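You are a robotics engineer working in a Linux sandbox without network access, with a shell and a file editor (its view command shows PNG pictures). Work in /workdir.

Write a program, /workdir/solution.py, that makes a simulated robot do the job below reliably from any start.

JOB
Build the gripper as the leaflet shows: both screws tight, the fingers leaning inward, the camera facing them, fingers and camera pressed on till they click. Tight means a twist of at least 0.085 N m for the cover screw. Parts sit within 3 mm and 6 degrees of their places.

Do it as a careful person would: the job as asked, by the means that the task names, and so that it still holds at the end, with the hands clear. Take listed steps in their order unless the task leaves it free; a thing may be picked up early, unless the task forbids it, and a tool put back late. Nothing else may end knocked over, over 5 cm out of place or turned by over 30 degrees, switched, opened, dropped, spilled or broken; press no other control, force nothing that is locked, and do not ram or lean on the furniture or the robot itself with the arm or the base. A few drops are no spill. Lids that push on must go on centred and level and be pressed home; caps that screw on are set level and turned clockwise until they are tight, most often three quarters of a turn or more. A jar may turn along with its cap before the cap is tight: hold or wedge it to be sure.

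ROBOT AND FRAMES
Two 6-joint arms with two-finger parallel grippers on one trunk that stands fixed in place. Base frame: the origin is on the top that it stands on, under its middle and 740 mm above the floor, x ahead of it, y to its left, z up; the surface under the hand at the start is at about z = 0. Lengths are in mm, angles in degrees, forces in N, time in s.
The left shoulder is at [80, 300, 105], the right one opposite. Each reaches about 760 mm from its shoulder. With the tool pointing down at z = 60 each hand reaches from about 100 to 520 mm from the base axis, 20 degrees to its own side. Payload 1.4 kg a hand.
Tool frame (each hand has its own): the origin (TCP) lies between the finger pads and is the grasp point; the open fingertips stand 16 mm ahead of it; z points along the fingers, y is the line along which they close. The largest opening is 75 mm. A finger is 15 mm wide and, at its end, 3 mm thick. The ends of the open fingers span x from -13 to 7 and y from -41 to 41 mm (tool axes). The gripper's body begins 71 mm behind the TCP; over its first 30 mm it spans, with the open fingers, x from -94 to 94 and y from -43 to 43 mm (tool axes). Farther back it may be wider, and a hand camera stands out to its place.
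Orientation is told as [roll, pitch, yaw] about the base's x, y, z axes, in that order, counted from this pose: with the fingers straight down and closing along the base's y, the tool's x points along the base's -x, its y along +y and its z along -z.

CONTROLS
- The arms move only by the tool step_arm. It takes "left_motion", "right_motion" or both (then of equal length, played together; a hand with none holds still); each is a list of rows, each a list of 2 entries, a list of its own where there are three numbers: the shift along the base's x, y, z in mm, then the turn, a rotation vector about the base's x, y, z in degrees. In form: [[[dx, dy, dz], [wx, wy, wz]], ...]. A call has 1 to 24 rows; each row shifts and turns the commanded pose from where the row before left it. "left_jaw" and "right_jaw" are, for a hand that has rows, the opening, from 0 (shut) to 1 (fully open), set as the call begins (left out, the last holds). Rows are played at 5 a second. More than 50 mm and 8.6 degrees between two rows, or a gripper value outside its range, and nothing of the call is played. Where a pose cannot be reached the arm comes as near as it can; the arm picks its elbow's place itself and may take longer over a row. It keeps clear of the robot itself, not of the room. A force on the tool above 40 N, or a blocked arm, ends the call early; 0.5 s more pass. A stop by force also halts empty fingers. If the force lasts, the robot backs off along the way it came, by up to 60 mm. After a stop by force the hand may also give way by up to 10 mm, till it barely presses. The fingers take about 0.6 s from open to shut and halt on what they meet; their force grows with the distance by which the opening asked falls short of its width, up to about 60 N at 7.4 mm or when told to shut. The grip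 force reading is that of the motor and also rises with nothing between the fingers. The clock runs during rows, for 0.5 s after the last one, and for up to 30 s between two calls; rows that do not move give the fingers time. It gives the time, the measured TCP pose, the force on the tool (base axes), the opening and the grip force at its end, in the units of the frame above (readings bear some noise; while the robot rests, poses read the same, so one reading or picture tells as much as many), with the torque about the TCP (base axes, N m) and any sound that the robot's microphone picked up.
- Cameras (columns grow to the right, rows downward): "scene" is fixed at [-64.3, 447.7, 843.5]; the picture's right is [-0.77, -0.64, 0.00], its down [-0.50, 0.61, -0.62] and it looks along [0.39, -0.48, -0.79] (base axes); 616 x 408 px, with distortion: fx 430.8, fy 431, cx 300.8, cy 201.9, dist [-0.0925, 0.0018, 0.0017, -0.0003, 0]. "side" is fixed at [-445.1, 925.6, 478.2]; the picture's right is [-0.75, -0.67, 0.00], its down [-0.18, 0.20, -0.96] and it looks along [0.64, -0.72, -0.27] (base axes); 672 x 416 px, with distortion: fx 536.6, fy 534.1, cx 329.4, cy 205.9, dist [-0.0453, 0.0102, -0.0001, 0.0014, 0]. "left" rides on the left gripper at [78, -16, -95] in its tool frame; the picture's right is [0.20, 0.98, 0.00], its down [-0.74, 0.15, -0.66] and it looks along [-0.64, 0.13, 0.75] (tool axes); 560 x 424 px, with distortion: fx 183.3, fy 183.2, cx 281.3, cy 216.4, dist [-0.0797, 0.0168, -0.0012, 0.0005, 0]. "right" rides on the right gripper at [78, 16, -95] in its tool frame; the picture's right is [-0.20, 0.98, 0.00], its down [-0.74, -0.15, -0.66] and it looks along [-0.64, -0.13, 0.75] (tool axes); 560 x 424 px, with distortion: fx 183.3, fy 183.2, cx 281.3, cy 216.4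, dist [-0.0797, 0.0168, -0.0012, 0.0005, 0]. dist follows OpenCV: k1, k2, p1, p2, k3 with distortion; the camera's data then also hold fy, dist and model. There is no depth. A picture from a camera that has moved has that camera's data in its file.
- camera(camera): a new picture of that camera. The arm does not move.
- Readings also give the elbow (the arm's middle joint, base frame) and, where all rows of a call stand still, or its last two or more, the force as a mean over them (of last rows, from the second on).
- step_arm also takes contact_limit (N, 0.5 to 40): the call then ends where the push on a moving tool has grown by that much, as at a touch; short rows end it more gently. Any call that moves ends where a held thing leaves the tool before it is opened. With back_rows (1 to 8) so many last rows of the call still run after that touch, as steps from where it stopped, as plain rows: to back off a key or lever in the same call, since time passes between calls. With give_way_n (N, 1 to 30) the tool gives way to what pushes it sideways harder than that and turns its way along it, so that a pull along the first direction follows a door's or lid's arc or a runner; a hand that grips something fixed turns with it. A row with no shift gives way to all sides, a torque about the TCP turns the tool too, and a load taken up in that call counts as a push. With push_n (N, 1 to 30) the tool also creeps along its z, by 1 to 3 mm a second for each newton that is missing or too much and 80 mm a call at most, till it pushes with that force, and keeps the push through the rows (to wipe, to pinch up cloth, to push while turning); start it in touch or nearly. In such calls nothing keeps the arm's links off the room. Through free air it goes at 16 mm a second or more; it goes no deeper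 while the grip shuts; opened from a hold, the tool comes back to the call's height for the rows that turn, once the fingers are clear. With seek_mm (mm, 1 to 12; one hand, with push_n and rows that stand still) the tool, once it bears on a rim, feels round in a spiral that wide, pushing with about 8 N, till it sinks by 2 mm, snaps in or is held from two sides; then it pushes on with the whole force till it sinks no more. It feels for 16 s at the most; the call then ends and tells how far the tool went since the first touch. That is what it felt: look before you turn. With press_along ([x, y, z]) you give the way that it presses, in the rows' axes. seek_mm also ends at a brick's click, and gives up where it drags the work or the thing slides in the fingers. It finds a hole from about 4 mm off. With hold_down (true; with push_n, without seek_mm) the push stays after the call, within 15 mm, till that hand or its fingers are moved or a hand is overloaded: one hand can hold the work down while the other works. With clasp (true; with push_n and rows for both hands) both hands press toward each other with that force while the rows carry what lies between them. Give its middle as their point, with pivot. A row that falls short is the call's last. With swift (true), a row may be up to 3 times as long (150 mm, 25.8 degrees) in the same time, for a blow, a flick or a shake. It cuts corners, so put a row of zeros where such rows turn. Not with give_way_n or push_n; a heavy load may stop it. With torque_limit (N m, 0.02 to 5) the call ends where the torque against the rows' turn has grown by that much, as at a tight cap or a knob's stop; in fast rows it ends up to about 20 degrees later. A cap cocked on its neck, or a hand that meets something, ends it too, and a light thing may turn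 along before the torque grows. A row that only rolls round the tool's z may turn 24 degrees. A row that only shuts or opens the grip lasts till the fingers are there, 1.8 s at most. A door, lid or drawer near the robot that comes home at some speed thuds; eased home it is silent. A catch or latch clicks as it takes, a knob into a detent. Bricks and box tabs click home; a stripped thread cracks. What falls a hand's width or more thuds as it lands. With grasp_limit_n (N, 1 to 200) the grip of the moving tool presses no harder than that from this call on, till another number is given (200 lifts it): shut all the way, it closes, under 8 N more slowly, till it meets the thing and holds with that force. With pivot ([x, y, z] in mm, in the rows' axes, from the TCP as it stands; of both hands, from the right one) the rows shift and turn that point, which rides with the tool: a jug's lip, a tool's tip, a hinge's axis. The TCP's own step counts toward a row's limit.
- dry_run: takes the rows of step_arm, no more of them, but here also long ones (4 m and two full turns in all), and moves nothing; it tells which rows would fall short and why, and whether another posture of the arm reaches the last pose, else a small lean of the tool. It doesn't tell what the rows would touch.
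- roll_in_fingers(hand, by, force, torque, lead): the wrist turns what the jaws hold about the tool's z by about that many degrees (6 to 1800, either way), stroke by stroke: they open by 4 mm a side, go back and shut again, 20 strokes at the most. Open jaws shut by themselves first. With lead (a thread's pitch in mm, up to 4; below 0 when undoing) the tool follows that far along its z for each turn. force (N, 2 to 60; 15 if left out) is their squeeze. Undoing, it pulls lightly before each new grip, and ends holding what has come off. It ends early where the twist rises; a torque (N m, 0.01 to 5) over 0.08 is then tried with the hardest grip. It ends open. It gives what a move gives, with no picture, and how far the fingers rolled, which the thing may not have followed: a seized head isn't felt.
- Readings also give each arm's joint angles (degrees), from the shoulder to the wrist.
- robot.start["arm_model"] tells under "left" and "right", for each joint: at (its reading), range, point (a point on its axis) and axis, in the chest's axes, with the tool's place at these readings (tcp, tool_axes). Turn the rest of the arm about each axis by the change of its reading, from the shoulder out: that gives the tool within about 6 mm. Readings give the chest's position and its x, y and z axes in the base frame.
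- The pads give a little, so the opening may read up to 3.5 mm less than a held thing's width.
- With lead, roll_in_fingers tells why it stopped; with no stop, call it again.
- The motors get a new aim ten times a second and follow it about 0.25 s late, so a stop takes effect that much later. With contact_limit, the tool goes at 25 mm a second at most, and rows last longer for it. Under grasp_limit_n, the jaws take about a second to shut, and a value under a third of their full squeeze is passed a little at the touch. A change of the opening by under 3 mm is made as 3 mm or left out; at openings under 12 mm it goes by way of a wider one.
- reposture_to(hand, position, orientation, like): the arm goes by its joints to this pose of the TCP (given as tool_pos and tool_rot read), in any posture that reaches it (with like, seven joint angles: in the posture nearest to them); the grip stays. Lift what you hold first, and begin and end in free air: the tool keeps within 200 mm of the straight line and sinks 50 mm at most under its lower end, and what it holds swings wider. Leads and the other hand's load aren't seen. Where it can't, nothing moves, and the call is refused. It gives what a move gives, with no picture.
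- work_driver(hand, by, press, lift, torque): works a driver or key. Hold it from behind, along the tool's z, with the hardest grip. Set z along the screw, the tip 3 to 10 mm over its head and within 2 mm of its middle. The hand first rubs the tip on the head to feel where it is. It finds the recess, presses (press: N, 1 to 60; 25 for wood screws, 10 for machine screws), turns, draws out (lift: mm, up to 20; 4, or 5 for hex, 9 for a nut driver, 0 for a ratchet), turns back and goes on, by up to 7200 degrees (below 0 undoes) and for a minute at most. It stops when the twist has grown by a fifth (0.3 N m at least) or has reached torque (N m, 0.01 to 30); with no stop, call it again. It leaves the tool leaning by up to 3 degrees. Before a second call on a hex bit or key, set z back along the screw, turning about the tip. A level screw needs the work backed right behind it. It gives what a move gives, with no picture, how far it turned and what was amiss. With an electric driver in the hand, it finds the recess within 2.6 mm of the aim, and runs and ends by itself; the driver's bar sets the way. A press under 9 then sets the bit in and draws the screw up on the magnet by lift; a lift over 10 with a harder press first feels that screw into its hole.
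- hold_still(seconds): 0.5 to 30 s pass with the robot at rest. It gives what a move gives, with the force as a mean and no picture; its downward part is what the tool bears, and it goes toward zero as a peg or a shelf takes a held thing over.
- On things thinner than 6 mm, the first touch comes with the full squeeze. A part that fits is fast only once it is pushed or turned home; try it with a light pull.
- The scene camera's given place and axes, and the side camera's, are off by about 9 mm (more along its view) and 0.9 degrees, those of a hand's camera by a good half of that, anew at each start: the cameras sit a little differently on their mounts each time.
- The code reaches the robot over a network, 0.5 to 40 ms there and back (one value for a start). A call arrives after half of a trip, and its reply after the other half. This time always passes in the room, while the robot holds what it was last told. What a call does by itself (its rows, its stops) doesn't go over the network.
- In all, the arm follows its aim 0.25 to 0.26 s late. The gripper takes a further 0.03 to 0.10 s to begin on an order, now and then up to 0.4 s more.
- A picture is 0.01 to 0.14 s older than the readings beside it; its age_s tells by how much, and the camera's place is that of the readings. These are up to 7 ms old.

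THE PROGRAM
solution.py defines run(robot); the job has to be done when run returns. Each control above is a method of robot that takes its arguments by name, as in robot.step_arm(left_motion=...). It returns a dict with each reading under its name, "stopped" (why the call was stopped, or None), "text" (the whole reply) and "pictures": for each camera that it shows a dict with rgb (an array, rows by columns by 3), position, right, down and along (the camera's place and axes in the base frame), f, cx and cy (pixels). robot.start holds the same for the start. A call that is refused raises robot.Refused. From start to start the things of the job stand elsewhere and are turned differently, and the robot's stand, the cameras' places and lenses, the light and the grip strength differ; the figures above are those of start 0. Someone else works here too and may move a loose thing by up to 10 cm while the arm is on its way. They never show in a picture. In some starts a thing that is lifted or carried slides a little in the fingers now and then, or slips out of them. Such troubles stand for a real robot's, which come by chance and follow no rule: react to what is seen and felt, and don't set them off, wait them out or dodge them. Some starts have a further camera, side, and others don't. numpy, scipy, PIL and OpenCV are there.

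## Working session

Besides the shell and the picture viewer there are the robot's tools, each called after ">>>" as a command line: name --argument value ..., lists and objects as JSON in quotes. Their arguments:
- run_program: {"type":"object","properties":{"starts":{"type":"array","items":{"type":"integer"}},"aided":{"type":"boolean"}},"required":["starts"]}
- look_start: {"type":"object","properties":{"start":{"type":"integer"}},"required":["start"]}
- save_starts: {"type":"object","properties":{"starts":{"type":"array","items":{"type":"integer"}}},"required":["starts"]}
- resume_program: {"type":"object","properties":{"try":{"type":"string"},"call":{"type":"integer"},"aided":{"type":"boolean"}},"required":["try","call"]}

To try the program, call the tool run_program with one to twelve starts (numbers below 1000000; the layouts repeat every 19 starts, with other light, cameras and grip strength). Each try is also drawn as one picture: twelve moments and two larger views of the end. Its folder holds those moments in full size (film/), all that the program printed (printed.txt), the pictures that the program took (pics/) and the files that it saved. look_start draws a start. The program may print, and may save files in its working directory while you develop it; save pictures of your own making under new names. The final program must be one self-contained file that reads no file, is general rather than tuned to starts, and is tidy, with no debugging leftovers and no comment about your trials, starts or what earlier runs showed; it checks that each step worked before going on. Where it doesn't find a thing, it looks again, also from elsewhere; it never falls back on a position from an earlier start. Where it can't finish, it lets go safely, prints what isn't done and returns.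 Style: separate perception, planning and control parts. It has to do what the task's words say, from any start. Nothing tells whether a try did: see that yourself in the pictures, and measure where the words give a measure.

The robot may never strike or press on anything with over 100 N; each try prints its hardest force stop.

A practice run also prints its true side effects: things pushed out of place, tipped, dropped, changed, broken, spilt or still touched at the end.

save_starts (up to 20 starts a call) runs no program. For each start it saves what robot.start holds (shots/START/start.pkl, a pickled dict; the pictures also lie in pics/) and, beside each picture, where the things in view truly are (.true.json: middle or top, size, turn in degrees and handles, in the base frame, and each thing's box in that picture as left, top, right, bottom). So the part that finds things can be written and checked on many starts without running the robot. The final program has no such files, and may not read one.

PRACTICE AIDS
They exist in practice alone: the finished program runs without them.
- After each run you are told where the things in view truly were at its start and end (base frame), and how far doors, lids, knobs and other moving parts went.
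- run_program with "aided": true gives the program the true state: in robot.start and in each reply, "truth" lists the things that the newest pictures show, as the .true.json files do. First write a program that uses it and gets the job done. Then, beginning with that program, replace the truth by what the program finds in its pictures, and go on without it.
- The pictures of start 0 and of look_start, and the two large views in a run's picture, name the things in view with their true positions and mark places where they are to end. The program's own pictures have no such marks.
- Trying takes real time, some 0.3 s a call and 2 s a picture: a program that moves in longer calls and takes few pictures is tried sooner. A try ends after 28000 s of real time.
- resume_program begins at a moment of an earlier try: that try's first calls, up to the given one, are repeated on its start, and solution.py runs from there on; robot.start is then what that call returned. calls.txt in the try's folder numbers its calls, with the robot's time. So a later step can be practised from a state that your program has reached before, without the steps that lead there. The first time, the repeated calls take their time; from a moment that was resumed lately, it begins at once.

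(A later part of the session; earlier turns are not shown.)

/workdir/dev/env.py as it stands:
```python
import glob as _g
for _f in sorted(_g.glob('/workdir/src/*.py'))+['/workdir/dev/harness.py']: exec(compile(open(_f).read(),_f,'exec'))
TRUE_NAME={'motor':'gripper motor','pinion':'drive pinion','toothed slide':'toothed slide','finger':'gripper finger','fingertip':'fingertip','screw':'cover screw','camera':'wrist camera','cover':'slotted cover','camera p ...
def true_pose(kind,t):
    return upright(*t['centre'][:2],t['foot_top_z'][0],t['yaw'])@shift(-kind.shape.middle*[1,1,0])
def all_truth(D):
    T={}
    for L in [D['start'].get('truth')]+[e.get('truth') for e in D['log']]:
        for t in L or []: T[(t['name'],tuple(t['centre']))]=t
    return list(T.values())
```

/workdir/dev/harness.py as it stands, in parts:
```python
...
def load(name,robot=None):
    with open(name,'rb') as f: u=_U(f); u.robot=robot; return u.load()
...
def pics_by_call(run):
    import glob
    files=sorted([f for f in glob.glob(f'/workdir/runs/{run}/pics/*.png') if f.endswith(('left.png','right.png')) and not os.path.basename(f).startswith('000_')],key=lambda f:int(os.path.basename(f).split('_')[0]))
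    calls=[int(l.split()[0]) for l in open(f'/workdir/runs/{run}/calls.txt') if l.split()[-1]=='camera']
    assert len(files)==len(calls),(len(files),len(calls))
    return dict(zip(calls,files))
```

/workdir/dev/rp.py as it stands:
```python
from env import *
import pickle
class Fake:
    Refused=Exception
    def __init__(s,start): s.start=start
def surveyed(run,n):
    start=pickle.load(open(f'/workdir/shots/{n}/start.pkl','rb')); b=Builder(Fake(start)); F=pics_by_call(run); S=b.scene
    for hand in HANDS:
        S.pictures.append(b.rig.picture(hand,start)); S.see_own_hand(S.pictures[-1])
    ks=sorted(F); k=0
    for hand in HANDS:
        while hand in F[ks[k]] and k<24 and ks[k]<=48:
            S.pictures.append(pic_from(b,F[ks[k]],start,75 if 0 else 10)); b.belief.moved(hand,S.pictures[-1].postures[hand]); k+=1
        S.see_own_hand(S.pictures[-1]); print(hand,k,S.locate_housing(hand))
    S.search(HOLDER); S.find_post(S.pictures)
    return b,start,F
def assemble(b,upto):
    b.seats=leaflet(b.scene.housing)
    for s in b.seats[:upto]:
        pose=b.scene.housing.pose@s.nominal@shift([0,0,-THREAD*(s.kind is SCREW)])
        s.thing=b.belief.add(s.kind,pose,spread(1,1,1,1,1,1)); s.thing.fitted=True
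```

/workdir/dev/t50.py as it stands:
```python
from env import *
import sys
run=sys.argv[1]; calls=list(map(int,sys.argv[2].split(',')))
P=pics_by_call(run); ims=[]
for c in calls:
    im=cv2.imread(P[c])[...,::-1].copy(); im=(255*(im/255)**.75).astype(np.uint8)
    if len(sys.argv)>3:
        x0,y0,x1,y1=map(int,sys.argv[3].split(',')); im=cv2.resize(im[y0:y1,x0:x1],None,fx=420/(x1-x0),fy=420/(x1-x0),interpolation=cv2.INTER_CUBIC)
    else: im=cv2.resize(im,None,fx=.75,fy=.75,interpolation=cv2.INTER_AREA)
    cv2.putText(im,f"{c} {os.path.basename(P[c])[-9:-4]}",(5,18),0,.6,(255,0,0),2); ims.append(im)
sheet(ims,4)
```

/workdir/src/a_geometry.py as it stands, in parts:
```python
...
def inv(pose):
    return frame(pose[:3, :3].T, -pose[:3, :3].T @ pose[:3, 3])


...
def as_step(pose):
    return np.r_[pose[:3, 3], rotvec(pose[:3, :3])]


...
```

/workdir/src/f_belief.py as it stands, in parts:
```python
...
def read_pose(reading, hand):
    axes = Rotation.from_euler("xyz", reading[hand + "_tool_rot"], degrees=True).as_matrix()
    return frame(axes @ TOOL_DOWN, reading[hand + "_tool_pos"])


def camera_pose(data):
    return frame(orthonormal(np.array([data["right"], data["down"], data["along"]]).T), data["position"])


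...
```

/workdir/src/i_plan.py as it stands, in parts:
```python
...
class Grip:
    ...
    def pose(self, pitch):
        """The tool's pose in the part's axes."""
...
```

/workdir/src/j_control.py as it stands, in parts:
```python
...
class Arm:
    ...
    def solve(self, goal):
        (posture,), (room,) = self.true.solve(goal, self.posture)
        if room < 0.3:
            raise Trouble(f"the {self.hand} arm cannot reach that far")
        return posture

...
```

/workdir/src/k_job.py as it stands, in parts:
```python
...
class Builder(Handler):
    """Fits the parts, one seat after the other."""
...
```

```bash
cd /workdir/dev; cat > t58.py <<'EOF'
from rp import *
start=pickle.load(open('/workdir/shots/202/start.pkl','rb')); b=Builder(Fake(start)); F=pics_by_call('045_start202')
for k in (613,616,618,620,623,626,630,637,641):
    d=json.load(open(F[k][:-4]+'.json')); hand='left' if 'left' in F[k] else 'right'
    mount=inv(read_pose(start,hand))@camera_pose(start['pictures'][hand]); T=camera_pose(d)@inv(mount); q,room=b.belief.chains[hand].solve(T)
    log(k,hand,T[:3,3],T[:3,2],q[0],room,as_step(inv(T)@b.belief.chains[hand].pose(q[0])))
EOF
python t58.py; sed -n 610,642p ../runs/045_start202/calls.txt | tr '\n' ';'; python t50.py 045_start202 616,618,620,626,630,637,641,623 130,0,450,330; sed -n 1,84p ../src/i_plan.py; sed -n 135,480p ../src/i_plan.py
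```

```text
613 right [377.52 134.60 163.94] [0.01 0.61 -0.79] [49.64 47.36 32.57 69.14 67.36 -36.74] [12.57] [0.00 0.00 0.00 0.00 -0.00 -0.00]
616 left [509.53 -60.48 130.53] [0.18 -0.66 -0.73] [33.69 51.81 34.74 58.62 63.40 -37.43] [14.74] [0.00 -0.00 -0.00 -0.00 -0.00 0.00]
618 left [470.36 -64.15 140.37] [0.66 -0.06 -0.75] [46.47 42.08 49.27 55.16 116.14 42.11] [29.27] [0.00 0.00 -0.00 0.00 -0.00 -0.00]
620 left [512.56 -28.16 106.66] [0.05 -0.64 -0.76] [29.84 55.99 30.30 68.06 57.81 -51.50] [10.30] [0.00 -0.00 0.00 -0.00 -0.00 0.00]
623 right [487.16 -26.09 123.69] [0.55 -0.30 -0.78] [40.16 47.51 40.59 75.61 125.96 62.58] [12.39] [0.01 -0.01 0.00 -0.00 -0.00 0.00]
626 left [515.35 -60.86 145.21] [0.19 -0.67 -0.72] [33.34 53.83 28.15 61.69 62.97 -38.46] [8.15] [0.01 -0.01 -0.00 -0.00 -0.00 0.00]
630 left [508.25 -58.75 96.45] [0.16 -0.65 -0.74] [33.52 49.55 46.36 50.56 62.83 -38.64] [26.36] [0.00 -0.00 -0.00 -0.00 -0.00 0.00]
637 left [507.88 -58.93 87.78] [0.19 -0.64 -0.74] [33.90 47.75 51.78 45.61 64.76 -34.93] [31.78] [0.00 -0.00 -0.00 -0.00 -0.00 0.00]
641 left [507.96 -58.19 118.71] [0.20 -0.65 -0.74] [33.84 48.53 43.49 52.65 64.76 -34.98] [23.49] [0.00 -0.00 -0.00 -0.00 -0.00 0.00]
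610 1067.6 s step_arm;611 1068.7 s step_arm;612 1070.8 s step_arm;613 1070.8 s camera;614 1076.0 s step_arm;615 1080.4 s step_arm;616 1080.4 s camera;617 1085.2 s step_arm;618 1085.2 s camera;619 1089.7 s step_arm;620 1089.7 s camera;621 1093.9 s step_arm;622 1098.0 s step_arm;623 1098.0 s camera;624 1102.1 s step_arm;625 1106.5 s step_arm;626 1106.5 s camera;627 1108.5 s step_arm;628 1109.3 s step_arm;629 1110.0 s step_arm;630 1110.0 s camera;631 1110.8 s step_arm;632 1111.5 s step_arm;633 1112.2 s step_arm;634 1112.9 s step_arm;635 1113.6 s step_arm;636 1114.3 s step_arm;637 1114.3 s camera;638 1115.9 s step_arm;639 1118.0 s step_arm;640 1120.1 s step_arm;641 1120.1 s camera;642 1122.8 s step_arm;

# ----------------------------------------------------------------------------
# Planning: holds, free room, paths, and the way of a part to its seat
# ----------------------------------------------------------------------------

SPARE = 9.0


@dataclass(eq=False)
class Grip:
    """A way to take a part where it has that width, between flat or else round sides.

    The base is a frame on the part, with y along the closing jaws. The pads cover a band from it up to bite,
    with their middle over it or lip beside it. Only a firm grip serves to fit the part.
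    The jaws come down wider than the part by spare, and may stop narrower by slack.
    """
    base: np.ndarray
    width: float
    bite: float
    flat: bool = True
    lip: float = 0.0
    firm: bool = True
    spare: float = SPARE
    slack: float = 4.0

    @property
    def opening(self):
        return self.width + self.spare

    def fits(self, opening):
        """Whether jaws that have stopped at that opening can be holding the part."""
        return self.width - self.slack < opening < self.width + 2

    def pose(self, pitch):
        """The tool's pose in the part's axes."""
        axes = tool_axes(0, pitch)
        pad = PAD @ axes.T
        lowest = pad[:, 2].min()
        middle = pad[pad[:, 2] < lowest + self.bite].mean(0) + self.lip * axes[:, 0]
        return self.base @ frame(axes, [*-middle[:2], -lowest])


def across(low, bite, y=None, x=None, at=(0, 0), **options):
    """The grips that close along a standing part's y or x, given its width that way."""
    return [Grip(upright(*at, low, yaw), width, bite, **options)
            for yaw, width in ((0, y), (180, y), (90, x), (-90, x)) if width]


def around(low, bite, width, step=30, lips=(0,)):
    return [Grip(upright(0, 0, low, yaw), width, bite, False, lip) for yaw in range(15, 375, step) for lip in lips]


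def pinches(kind, up):
    """The grips for a part that lies in any way."""
    grips = []
    diameters = [unit(np.cross(EZ, up))] if abs(up[2]) < 0.99 else ring(unit(disc(2, sides=12)[:6]), 0)
    for point, axis, width, *spare in PINCHES[kind]:
        ways = diameters if axis is None else [axis]
        for way, sign, lip in itertools.product(ways, (1, -1), (0, 3, -3)):
            depth = min(np.dot(point, up) - (kind.shape.hull @ up).min() - 1.6 - abs(way @ up) * (width / 2 + 7), 6)
            if abs(way @ up) < 0.5 and depth > -1:
                x, y = unit(np.cross(sign * way, up)), sign * way
                base = frame(np.c_[x, y, np.cross(x, y)], point) @ shift([0, 0, -depth])
                firm = kind in (SCREW, POST) and not way[2]
                grips.append(Grip(base, width, depth + 5, axis is not None, lip, firm, *spare))
    return grips


def grabs(kind, up):
    """Grips from all sides, however the part may turn in the jaws as they shut."""
    grips, lying = [], kind.lying(up)
    points, centre = apply(lying, kind.shape.point), apply(lying, kind.centre)
    depth = min(centre[2] - 1.6, 4)
    for yaw in range(0, 360, 15):
        base = upright(*centre[:2], centre[2] - depth, yaw)
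        x, y, _ = apply(inv(base), points).T
        y = y[np.abs(x) < 14]
        if len(y) and np.ptp(y) < 62:
            base = inv(lying) @ base @ shift([0, (y.min() + y.max()) / 2, 0])
            grips.append(Grip(base, np.ptp(y), depth + 5, firm=False, slack=np.ptp(y) - 2.5))
    return grips


    if kind.apart(up, EZ) < 8:
        return 1.0
    one_turn = kind.apart(up, EZ) < 110 and any(abs(grip.base[2, 1]) < 0.5 for grip in pinches(kind, up))
    return 0.4 if one_turn else 0.16


class Room:
    """All that one arm must keep clear of just now."""

    def __init__(self, scene, clutter, hand, postures, ignore=()):
        belief, other = scene.belief, HANDS[hand == "left"]
        self.arm, self.clutter, self.lens = belief.arm(hand), clutter, belief.mounts[hand][:3, 3]
        standing = [thing for thing in belief.things if not thing.hand and thing not in ignore]
        boxes = [(thing.pose, *corners) for thing in standing for corners in thing.kind.boxes]
        boxes += [(np.eye(4), *box(3000, 3000, -200, 0)), (np.eye(4), *box(130, 90, 0, 700, (-25, 0))),
                  (belief.arm(other).pose(postures[other]), [-105, -65, -230], [110, 65, 25])]
        boxes += [(shift(belief.arm(side).foot), *box(98, width, 0, top))
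                  for side in HANDS for width, top in ((236, 56), (150, 74))]
        self.boxes = Boxes(boxes)
        self.other = [belief.arm(other).foot, *belief.arm(other).links(postures[other])[1][0, 1:4]]
        self.load = [part_balls(thing.kind, thing.pose) for thing in belief.things if thing.hand == hand]

    def gap(self, postures, opening, loaded=False):
        """For each posture, how far the arm keeps from everything."""
        tools, points, _ = self.arm.links(postures)
        hand = carried(tools, np.vstack([hand_balls(opening, self.lens)] + self.load * loaded))
        elbow, wrist = points[:, 2], points[:, 3]
        forearm = np.stack([elbow + (wrist - elbow) * t for t in (0.4, 0.6, 0.8, 1)] + [points[:, 4]], 1)
        balls = np.concatenate([hand, np.pad(forearm, ((0, 0), (0, 0), (0, 1)), constant_values=48)], 1)
        gap = self.boxes.gap(balls).min(1)
        if self.clutter:
            gap = np.minimum(gap, self.clutter.gap(balls).min(1) + 5)
        links = [(hand, self.arm.foot[None], points[:, 1], 54), (hand, points[:, 1], points[:, 2], 42)]
        links += [(balls, a[None], b[None], 62) for a, b in zip(self.other, self.other[1:])]
        return np.minimum.reduce([gap] + [gap_to_segment(*link).min(1) - radius for *link, radius in links])

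    def ease(self, tools, opening, rise):
        """For each pose of the tool, how easily the hand comes down to it from rise above; below zero it cannot."""
        _, first, same = np.unique(tools.round(2).reshape(-1, 16) + 0.0, axis=0, return_index=True, return_inverse=True)
        ease, tools = np.ones(len(first)), tools[first]
        for height in (rise, 0, 8, rise / 2):
            alive = np.flatnonzero(ease > 0)
            postures, spare = self.arm.solve(shift([0, 0, height]) @ tools[alive])
            good, gap = spare > 2.5, np.full(len(spare), -1.0)
            if good.any():
                gap[good] = self.gap(postures[good], opening)
            worth = np.where(gap > -0.6, np.minimum(0.25 + gap / 3, 1) * np.minimum(0.2 + spare / 12, 1), -1)
            ease[alive] = np.minimum(ease[alive], worth)
        return ease[same.ravel()]

    def free(self, a, b, opening, margin):
        """Whether the way between two postures is clear; near its ends it may be as tight as they are."""
        postures = np.linspace(a, b, int(np.abs(a - b).max() / 1.5) + 2)
        gap = self.gap(postures, opening, True)
        places = self.arm.links(postures)[0][:, :3, 3]
        needed = [gap[k] - 1 + 0.15 * norm(places - places[k], axis=1) for k in (0, -1)]
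        return (gap > np.minimum(margin, np.minimum(*needed))).all()

    def lowest(self, posture):
        balls = carried(self.arm.links(posture)[0], np.vstack([JAW_BALLS] + self.load))
        return (balls[..., 2] - balls[..., 3]).min()

    def raised(self, posture, by):
        """A posture that holds the hand higher, or as nearly so as the joints allow."""
        goal, room = self.arm.solve(shift([0, 0, by]) @ self.arm.pose(posture), posture)
        if room[0] > 2:
            return goal[0]
        return np.clip(posture - np.array([0, 0.12, 0.07, 0, 0, 0]) * by, self.arm.low + 2, self.arm.high - 2)

    def path(self, start, goal, opening):
        """Postures that lead from start to goal, or None."""
        heights = sorted(itertools.product((0, 25, 60, 100, 150), repeat=2), key=sum)
        near = np.abs(goal - start).max() < 12
        for margin, floor in ((22, 0 if near else 70), (10, 0)):
            sides = []
            for end in (start, goal):
                tops = {by: self.raised(end, by) if by else end for by in (0, 25, 60, 100, 150)}
                sides.append({by: top for by, top in tops.items() if self.lowest(top) > floor and (
                    not by or self.gap(top, opening, True)[0] > margin and self.free(end, top, opening, margin))})
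            ways = [(sides[0][a], sides[1][b]) for a, b in heights if a in sides[0] and b in sides[1]]
            for first, last in ways:
                if self.free(first, last, opening, margin):
                    return [first, last, goal]
            for (first, last), lifted in itertools.product(ways[::-1][:3], (HIGH, HIGHER, FAR)):
                over = [np.r_[end[0], lifted, end[5]] for end in (first, last)]
                way = [first, *over, last]
                if self.gap(over, opening, True).min() > margin and all(
                        self.free(a, b, opening, margin) for a, b in zip(way, way[1:])):
                    return way + [goal]
        trees = [[[end, top] for top in side.values()] for end, side in zip((start, goal), sides)]
        return self.detour(trees, opening, margin)

    def detour(self, trees, opening, margin):
        """Grows two sets of ways by random steps until one of each can be joined."""
        chance = np.random.default_rng(0)
        for turn in range(600 if all(trees) else 0):
            own, far = trees[turn % 2], trees[1 - turn % 2]
            target = far[0][0] + chance.normal(size=6) * [40, 40, 40, 40, 15, 60]
            target = np.clip(target, self.arm.low + 3, self.arm.high - 3)
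            way = min(own, key=lambda way: norm(way[-1] - target))
            step = way[-1] + 20 * unit(target - way[-1])
            if self.gap(step, opening, True)[0] > margin and self.free(way[-1], step, opening, margin):
                own.append(way + [step])
                other = min(far, key=lambda way: norm(way[-1] - step))
                if self.free(step, other[-1], opening, margin):
                    return self.shortened((own[-1] + other[::-1])[::1 - 2 * (turn % 2)], opening, margin)
        return None

    def shortened(self, way, opening, margin):
        """The same way without the postures that it can do without."""
        kept = [1]
        while kept[-1] < len(way) - 2:
            kept.append(next(k for k in range(len(way) - 2, kept[-1], -1)
                             if k == kept[-1] + 1 or self.free(way[kept[-1]], way[k], opening, margin)))
        return [way[k] for k in kept] + way[-1:]


HIGHER, HIGH, FAR = [-7.7, 98.2, 81.5, 90], [7.9, 82.6, 79.5, 90], [16.9, 69.6, 75.5, 90]
PARKED = np.array([-15, *HIGHER, 0])
SURVEY = np.array([[turn, *bends, twist] for bends, turn, twist in (
    (HIGH, 5, 0), (FAR, 20, -85), (FAR, 25, 100), (HIGH, 50, 50), (HIGH, 50, -40), (HIGHER, 35, 112),
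    (HIGHER, 30, 0), (HIGHER, -10, -100), (HIGHER, -10, 60), (HIGHER, -30, 0))])
CLOSE_BY = np.array([[45, 0, 25], [35, 0, 48], [20, 0, 80], [10, 0, 125]])
VIEW_OPENING = 20
FROM_AFAR = np.array([[35, 0, 110], [35, 0, 150]])
SECOND_SURVEY = np.array([[turn, *FAR, twist] for turn, twist in itertools.product((25, 42, 60), (-60, 0, 60))])


@dataclass
class Move:
    """A thing is taken from its source in a hold, to the wanted place of that number or else to a spot."""
    merit: float
    thing: Thing = None
    source: np.ndarray = None
    hold: Hold = None
    place: int = None
    spot: np.ndarray = None

    @property
    def up(self):
        return self.source[2, :3]

    def or_better(self, merits, thing, holds, spots):
        """This move, or a better one from a table of merits by spots and holds."""
        where, how = np.unravel_index(merits.argmax(), merits.shape)
        return Move(merits.max(), thing, thing.pose, holds[how], spot=spots[where]) if merits.max() > self.merit else self


class Planner:
    """Chooses holds and ways for carrying a part from where it stands to where it is wanted."""
    STROKE_STEP = 7.5

    def __init__(self, scene, postures):
        self.scene, self.postures, self.clutter = scene, postures, None
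        self.attempts = []

    def room(self, hand):
        return Room(self.scene, self.clutter, hand, self.postures)

    def free_room(self, hand, ignore=()):
        """The room that the arm has once the other stands aside."""
        return Room(self.scene, self.clutter, hand, dict.fromkeys(HANDS, PARKED), ignore)

    def merits(self, thing, holds, poses, rise, wanted=True):
        """How well each of the wanted holds can take or leave the thing at each pose; below zero it cannot."""
        merits, groups, poses = np.full((len(poses), len(holds)), -1.0), {}, np.array(poses)
        part = Boxes([(np.eye(4), *corners) for corners in thing.kind.boxes])
        for k in np.flatnonzero(np.broadcast_to(wanted, len(holds))):
            groups.setdefault((holds[k].hand, holds[k].grip.width, holds[k].grip.opening), []).append(k)
        for (hand, width, opening), columns in groups.items():
            room, held = self.free_room(hand, [thing]), np.array([holds[k].pose for k in columns])
            tools = poses[:, None] @ held
            fit = (tools[..., 2, 2] < -0.2) & (np.abs(tools[..., 2, 1]) < 0.55)
            fit &= part.gap(carried(held, hand_balls(width + SPARE, room.lens))).min(1) > 0
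            for up in np.unique(poses[:, 2, :3].round(3) + 0.0, axis=0):
                lifted = np.vstack([shift(up * height) @ held for height in (0, 5, 12, 25)])
                clear = part.gap(carried(lifted, hand_balls(opening, room.lens))).min(1).reshape(4, -1).min(0) > 0.5
                fit[norm(poses[:, 2, :3] - up, axis=1) < 0.002] &= clear
            block = np.full(fit.shape, -1.0)
            block[fit] = room.ease(tools[fit], opening, rise)
            merits[:, columns] = block
        return merits

    def likings(self, holds):
        """How much each hold is liked: less if it resembles one that has been tried for this seat."""
        likings, axes = np.array([hold.liking for hold in holds]), np.array([hold.pose[:3, :3] for hold in holds])
        for tried in self.attempts:
            unlike = Rotation.from_matrix(tried.pose[:3, :3].T @ axes).magnitude()
            likings *= np.where([hold.hand == tried.hand for hold in holds], 0.5 + 0.5 * ramp(unlike, 0, 0.7), 1)
        return likings

    def spots(self, thing):
        """Free places on the table to set a thing down, those that both hands reach well first."""
        places = np.array(list(itertools.product(range(150, 480, 40), range(-360, 361, 40), [30])), float)
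        here = self.scene.belief.located(thing, self.postures)[0][:3, 3]
        balls = np.c_[places, np.full(len(places), thing.kind.shape.radius)]
        gap = np.minimum(self.scene.boxes(thing).gap(balls), self.clutter.gap(balls))
        cost = norm(places[:, :2] - [260, 0], axis=1) + 0.3 * norm(places - here, axis=1) - 3 * np.minimum(gap, 60)
        return [places[k, :2] for k in np.argsort(cost) if gap[k] > 15]

    @staticmethod
    def layings(kind, spot, up):
        """The poses, all round, in which a part lies that way on a spot of the table."""
        return [upright(*spot, 0, yaw) @ kind.lying(up) for yaw in range(0, 360, 30)]

    def resting_place(self, move):
        """A pose on the table in which a held thing can be left as it was taken."""
        kind = move.thing.kind
        for spot in self.spots(move.thing)[::2]:
            poses = self.layings(kind, spot, move.up)
            merits = self.merits(move.thing, [move.hold], poses, approach(kind, move.up))
            if merits.max() > 0.15:
                return poses[merits.argmax()]
        return move.source

    def takings(self, thing, holds):
        return self.likings(holds) * self.merits(thing, holds, [thing.pose], approach(thing.kind, thing.up))[0]

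    def best_hold(self, things, grips):
        """Of the things and the holds with these grips, the pair that is easiest to reach."""
        holds = holds_of(grips)
        merits = np.array([self.takings(thing, holds) for thing in things])
        which, how = np.unravel_index(merits.argmax(), merits.shape)
        return (things[which], holds[how]) if merits.max() > 0 else (None, None)

    def choose(self, things, places, rise):
        """The best way to bring one of the things toward one of the places: straight there, or to a spot for a new hold."""
        best, options = Move(0.0), []
        for thing in things:
            holds = holds_of(GRIPS[thing.kind] if thing.standing else pinches(thing.kind, thing.up))
            if holds:
                take = self.takings(thing, holds)
                leave = self.likings(holds) * self.merits(thing, holds, places, rise, [hold.grip.firm for hold in holds])
                merits = np.minimum(take, leave)
                where, how = np.unravel_index(merits.argmax(), merits.shape)
                if merits.max() > best.merit:
                    best = Move(merits.max(), thing, thing.pose, holds[how], place=where)
                options.append((thing, holds, take, leave.max(0)))
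        for thing, holds, take, leave in options:
            if not thing.standing:
                best, leave = self.turn_over(best, thing, holds, take, leave)
            best = self.regrasp(best, thing, holds, take, leave)
        for thing in things:
            if not best.thing and not (thing.kind is POST and thing.standing):
                best = self.shunt(best, thing)
        return best

    def regrasp(self, best, thing, holds, take, leave):
        """A better move, if there is one, that leaves a thing where a hold that leads on can take it."""
        up = EZ if thing.standing else thing.up
        for spot in self.spots(thing)[::2][:12]:
            if best.merit >= 0.33 * min(take.max(), leave.max()):
                break
            poses = self.layings(thing.kind, spot, up)
            there = self.merits(thing, holds, poses, approach(thing.kind, up), (take > 0) | (leave > 0))
            onward = (there * np.maximum(leave, 0)).max(1, keepdims=True)
            best = best.or_better(0.4 * np.minimum(np.minimum(take, there), onward), thing, holds, poses)
        return best

    def turn_over(self, best, thing, holds, take, leave):
        """A better move, if any, that lets a fallen thing topple more nearly upright; and each hold's worth for that."""
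        kind, now = thing.kind, uprightness(thing.kind, thing.up)
        closings = np.array([hold.pose[:3, 1] for hold in holds])
        axes = unit(np.unique(closings.round(2) + 0.0, axis=0))
        ups = np.array([*kind.rests, *(rot(axis * turn) @ thing.up for axis in axes for turn in range(10, 140, 10))])
        ends = kind.toppled(ups)
        sure = np.mean([angle_between(kind.toppled(unit(ups + 0.12 * way)), ends) < 25 for way in directions(8)], 0)
        gains = np.array([uprightness(kind, end) for end in ends])
        gains *= np.where(gains > now, 1, 0.05 * (kind.apart(ends, thing.up) > 25))
        worths = 0.4 * gains * (1 - angle_between(ups, ends) / 100) * sure ** 3
        spots, likings = self.spots(thing)[::3][:4], self.likings(holds)
        for k in np.argsort(-worths, kind="stable"):
            for spot in spots:
                if max(best.merit, 0.3 * leave.max()) >= 0.8 * worths[k] * take.max():
                    break
                poses = self.layings(kind, spot, ups[k])
                level = np.abs(closings @ ups[k]) < np.abs(closings @ thing.up) + 0.15
                there = self.merits(thing, holds, poses, approach(kind, ups[k]), level)
                best = best.or_better(worths[k] * np.minimum(take, there), thing, holds, poses)
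                leave = np.maximum(leave, worths[k] * likings * there.max(0))
                if there.max() < 0:
                    break
        return best, leave

    def shunt(self, best, thing):
        """A move, if there is any, that gets a thing out of a tight corner."""
        holds = holds_of(grabs(thing.kind, thing.up))
        take = self.takings(thing, holds) if holds else np.zeros(1)
        for spot in self.spots(thing)[::2]:
            if best.merit < 0.5 * take.max() and norm(spot - thing.middle[:2]) > 60:
                poses = self.layings(thing.kind, spot, thing.up)
                there = self.merits(thing, holds, poses, approach(thing.kind, thing.up), take > 0)
                best = best.or_better(np.minimum(take, there), thing, holds, poses)
        return best

    def hiding_places(self, near):
        """Patches of the table to look at for a missing thing, and from how many sides."""
        housing = self.scene.housing.pose
        if near is not None:
            yield ring(disc(90, near[:2]), 10), 4
            yield from ((ring(disc(60, place), 10), 2) for place in disc(220, near[:2], 5))
        yield apply(housing, ring(oblong(110, 50), RIM + 10)), 2
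        for x, y, length, width in ((0, 55, 130, 40), (0, -50, 130, 30), (78, 0, 25, 90), (-78, 0, 25, 90)):
            yield apply(housing, ring(oblong(length, width, 10, (x, y)), 15)), 2
        for holder in self.scene.all(HOLDER):
            for x, y, length, width in ((0, 38, 170, 10), (0, -38, 170, 10), (93, 0, 10, 60), (-93, 0, 10, 60)):
                yield apply(holder.pose, ring(oblong(length, width, 4, (x, y)), 15)), 2
        for x, y in itertools.product((470, 310, 150), range(-400, 401, 160)):
            yield ring(disc(120, (x, y)), 10), 2

    def viewpoints(self, points, targets, but=None):
        """Hands and poses that have the points at a target in the tool's axes: the best, then those from other sides."""
        middle, found = points.mean(0), []
        stands = itertools.product(range(0, 360, 30), (5, 22, 38), targets)
        tools = np.array([frame(tool_axes(yaw, pitch), middle) @ shift(-target) for yaw, pitch, target in stands])
        for hand in HANDS:
            room = self.free_room(hand)
            postures, spare = room.arm.solve(tools)
            for tool in tools[(spare > 3) & (room.gap(postures, VIEW_OPENING) > 12)]:
                eye = apply(tool, room.lens)
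                merit = self.scene.bared(eye, points, but).mean() / norm(eye - middle)
                found.append([merit, unit(eye - middle), hand, tool])
        while found:
            _, side, hand, tool = found.pop(int(np.argmax([view[0] for view in found])))
            yield hand, tool
            for view in found:
                view[0] *= 0.3 + 0.7 * ramp(norm(view[1] - side), 0, 0.8)

    def stroke(self, screw, place):
        """The hand that can turn a screw farthest in one go, and its poses on the way, clockwise."""
        headings, best = np.arange(360, 0, -self.STROKE_STEP), (None, [])
        for pitch, hand in itertools.product((0, 7, 14), HANDS):
            tools = np.array([place @ Grip(upright(0, 0, 14.4, heading), 9.9, 4).pose(pitch) for heading in headings])
            room = self.free_room(hand, [screw])
            postures, spare = room.arm.solve(tools)
            good = (spare > 4) & (room.gap(postures, 21) > -0.5)
            high = room.arm.solve(shift([0, 0, 25]) @ tools)[1] > 2
            for first in np.flatnonzero(good & high):
                rows = list(itertools.takewhile(lambda k: good[k], np.roll(np.arange(len(good)), -first)[:24]))
                while rows and not high[rows[-1]]:
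                    rows.pop()
                if len(rows) > len(best[1]) + pitch / 4:
                    best = hand, tools[rows]
        return best
```

View /tmp/a.png

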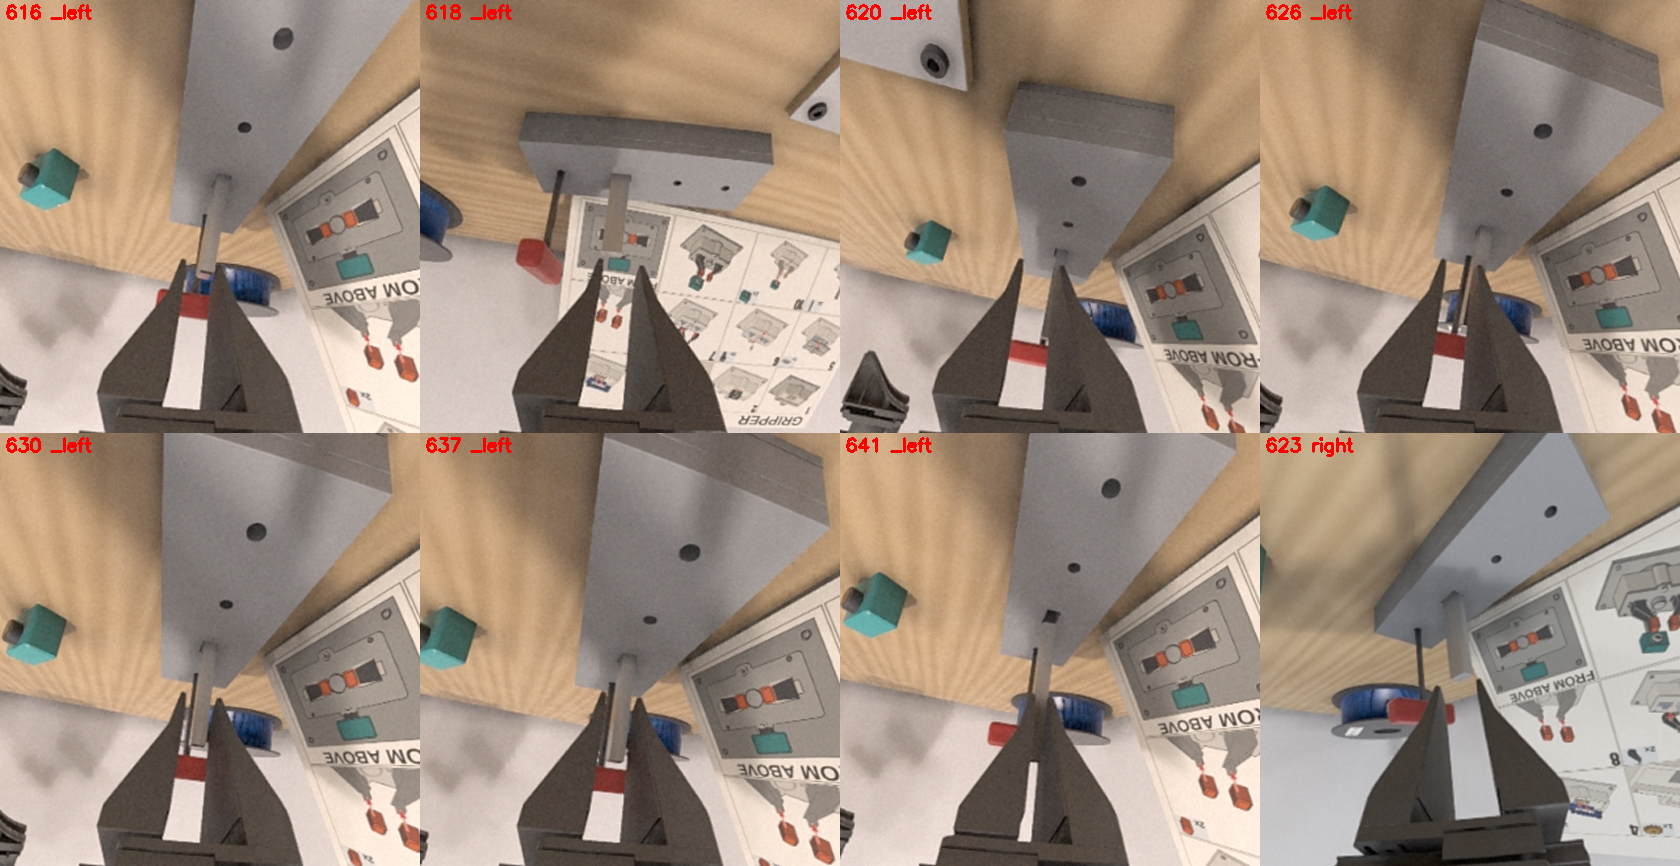

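```bash
cd /workdir; ls; wc -l src/*.py; ls keep dev runs | head -150
```

```text
build.py
dev
keep
pics
runs
shots
show_true.py
solution.py
src
start0
   117 src/a_geometry.py
   134 src/b_shape.py
   210 src/c_parts.py
   155 src/d_arm.py
   262 src/e_vision.py
   240 src/f_belief.py
   362 src/g_scene.py
    48 src/h_clutter.py
   478 src/i_plan.py
   230 src/j_control.py
   547 src/k_job.py
  2783 total
dev:
__pycache__
batch.py
batch2.py
col.py
collect.py
cov.py
d1.py
drop.py
e50.py
e51.py
e52.py
e53.py
ed2.py
ed3.py
env.py
ev.py
exp.py
exp_old.py
f1.py
f2.py
fing.py
fitlib.py
h.pkl
h2.pkl
harness.py
jaw.pkl
lay.py
lay2.py
leaf.py
lib0.py
lint.py
m2.py
m3.py
models.py
mont.py
parts.pkl
pl.py
rp.py
sol_lost.py
sub.py
t1.py
t10.py
t11.py
t12.py
t13.py
t14.py
t15.py
t16.py
t17.py
t18.py
t19.py
t2.py
t20.py
t21.py
t22.py
t23.py
t24.py
t25.py
t26.py
t27.py
t28.py
t29.py
t3.py
t30.py
t31.py
t32.py
t33.py
t34.py
t35.py
t4.py
t40.py
t41.py
t5.py
t50.py
t51.py
t52.py
t53.py
t54.py
t55.py
t56.py
t57.py
t58.py
t6.py
t7.py
t8.py
t9.py
tc.py
tcl.py
tidy1.py
ts.py
ts2.py
wrapper_solution.py

keep:
src_040
src_v1
v1.py
v2.py
v3.py

runs:
002_start0
003_start5
004_start0
005_start5
006_start0
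007_start0
007_start1
007_start2
007_start3
008_start0
009_start0
010_start0
011_start0
012_start0
013_start0
014_start0
015_start0
016_start0
017_start0
018_start0
019_start0
020_start0
021_start0
022_start0
023_start0
024_start0
025_start0
026_start0
027_start0
028_start0
029_start0
029_start1
029_start2
029_start3
029_start4
029_start5
029_start6
029_start7
029_start8
029_start9
030_start10
030_start11
030_start12
030_start13
030_start14
030_start15
030_start16
030_start17
```

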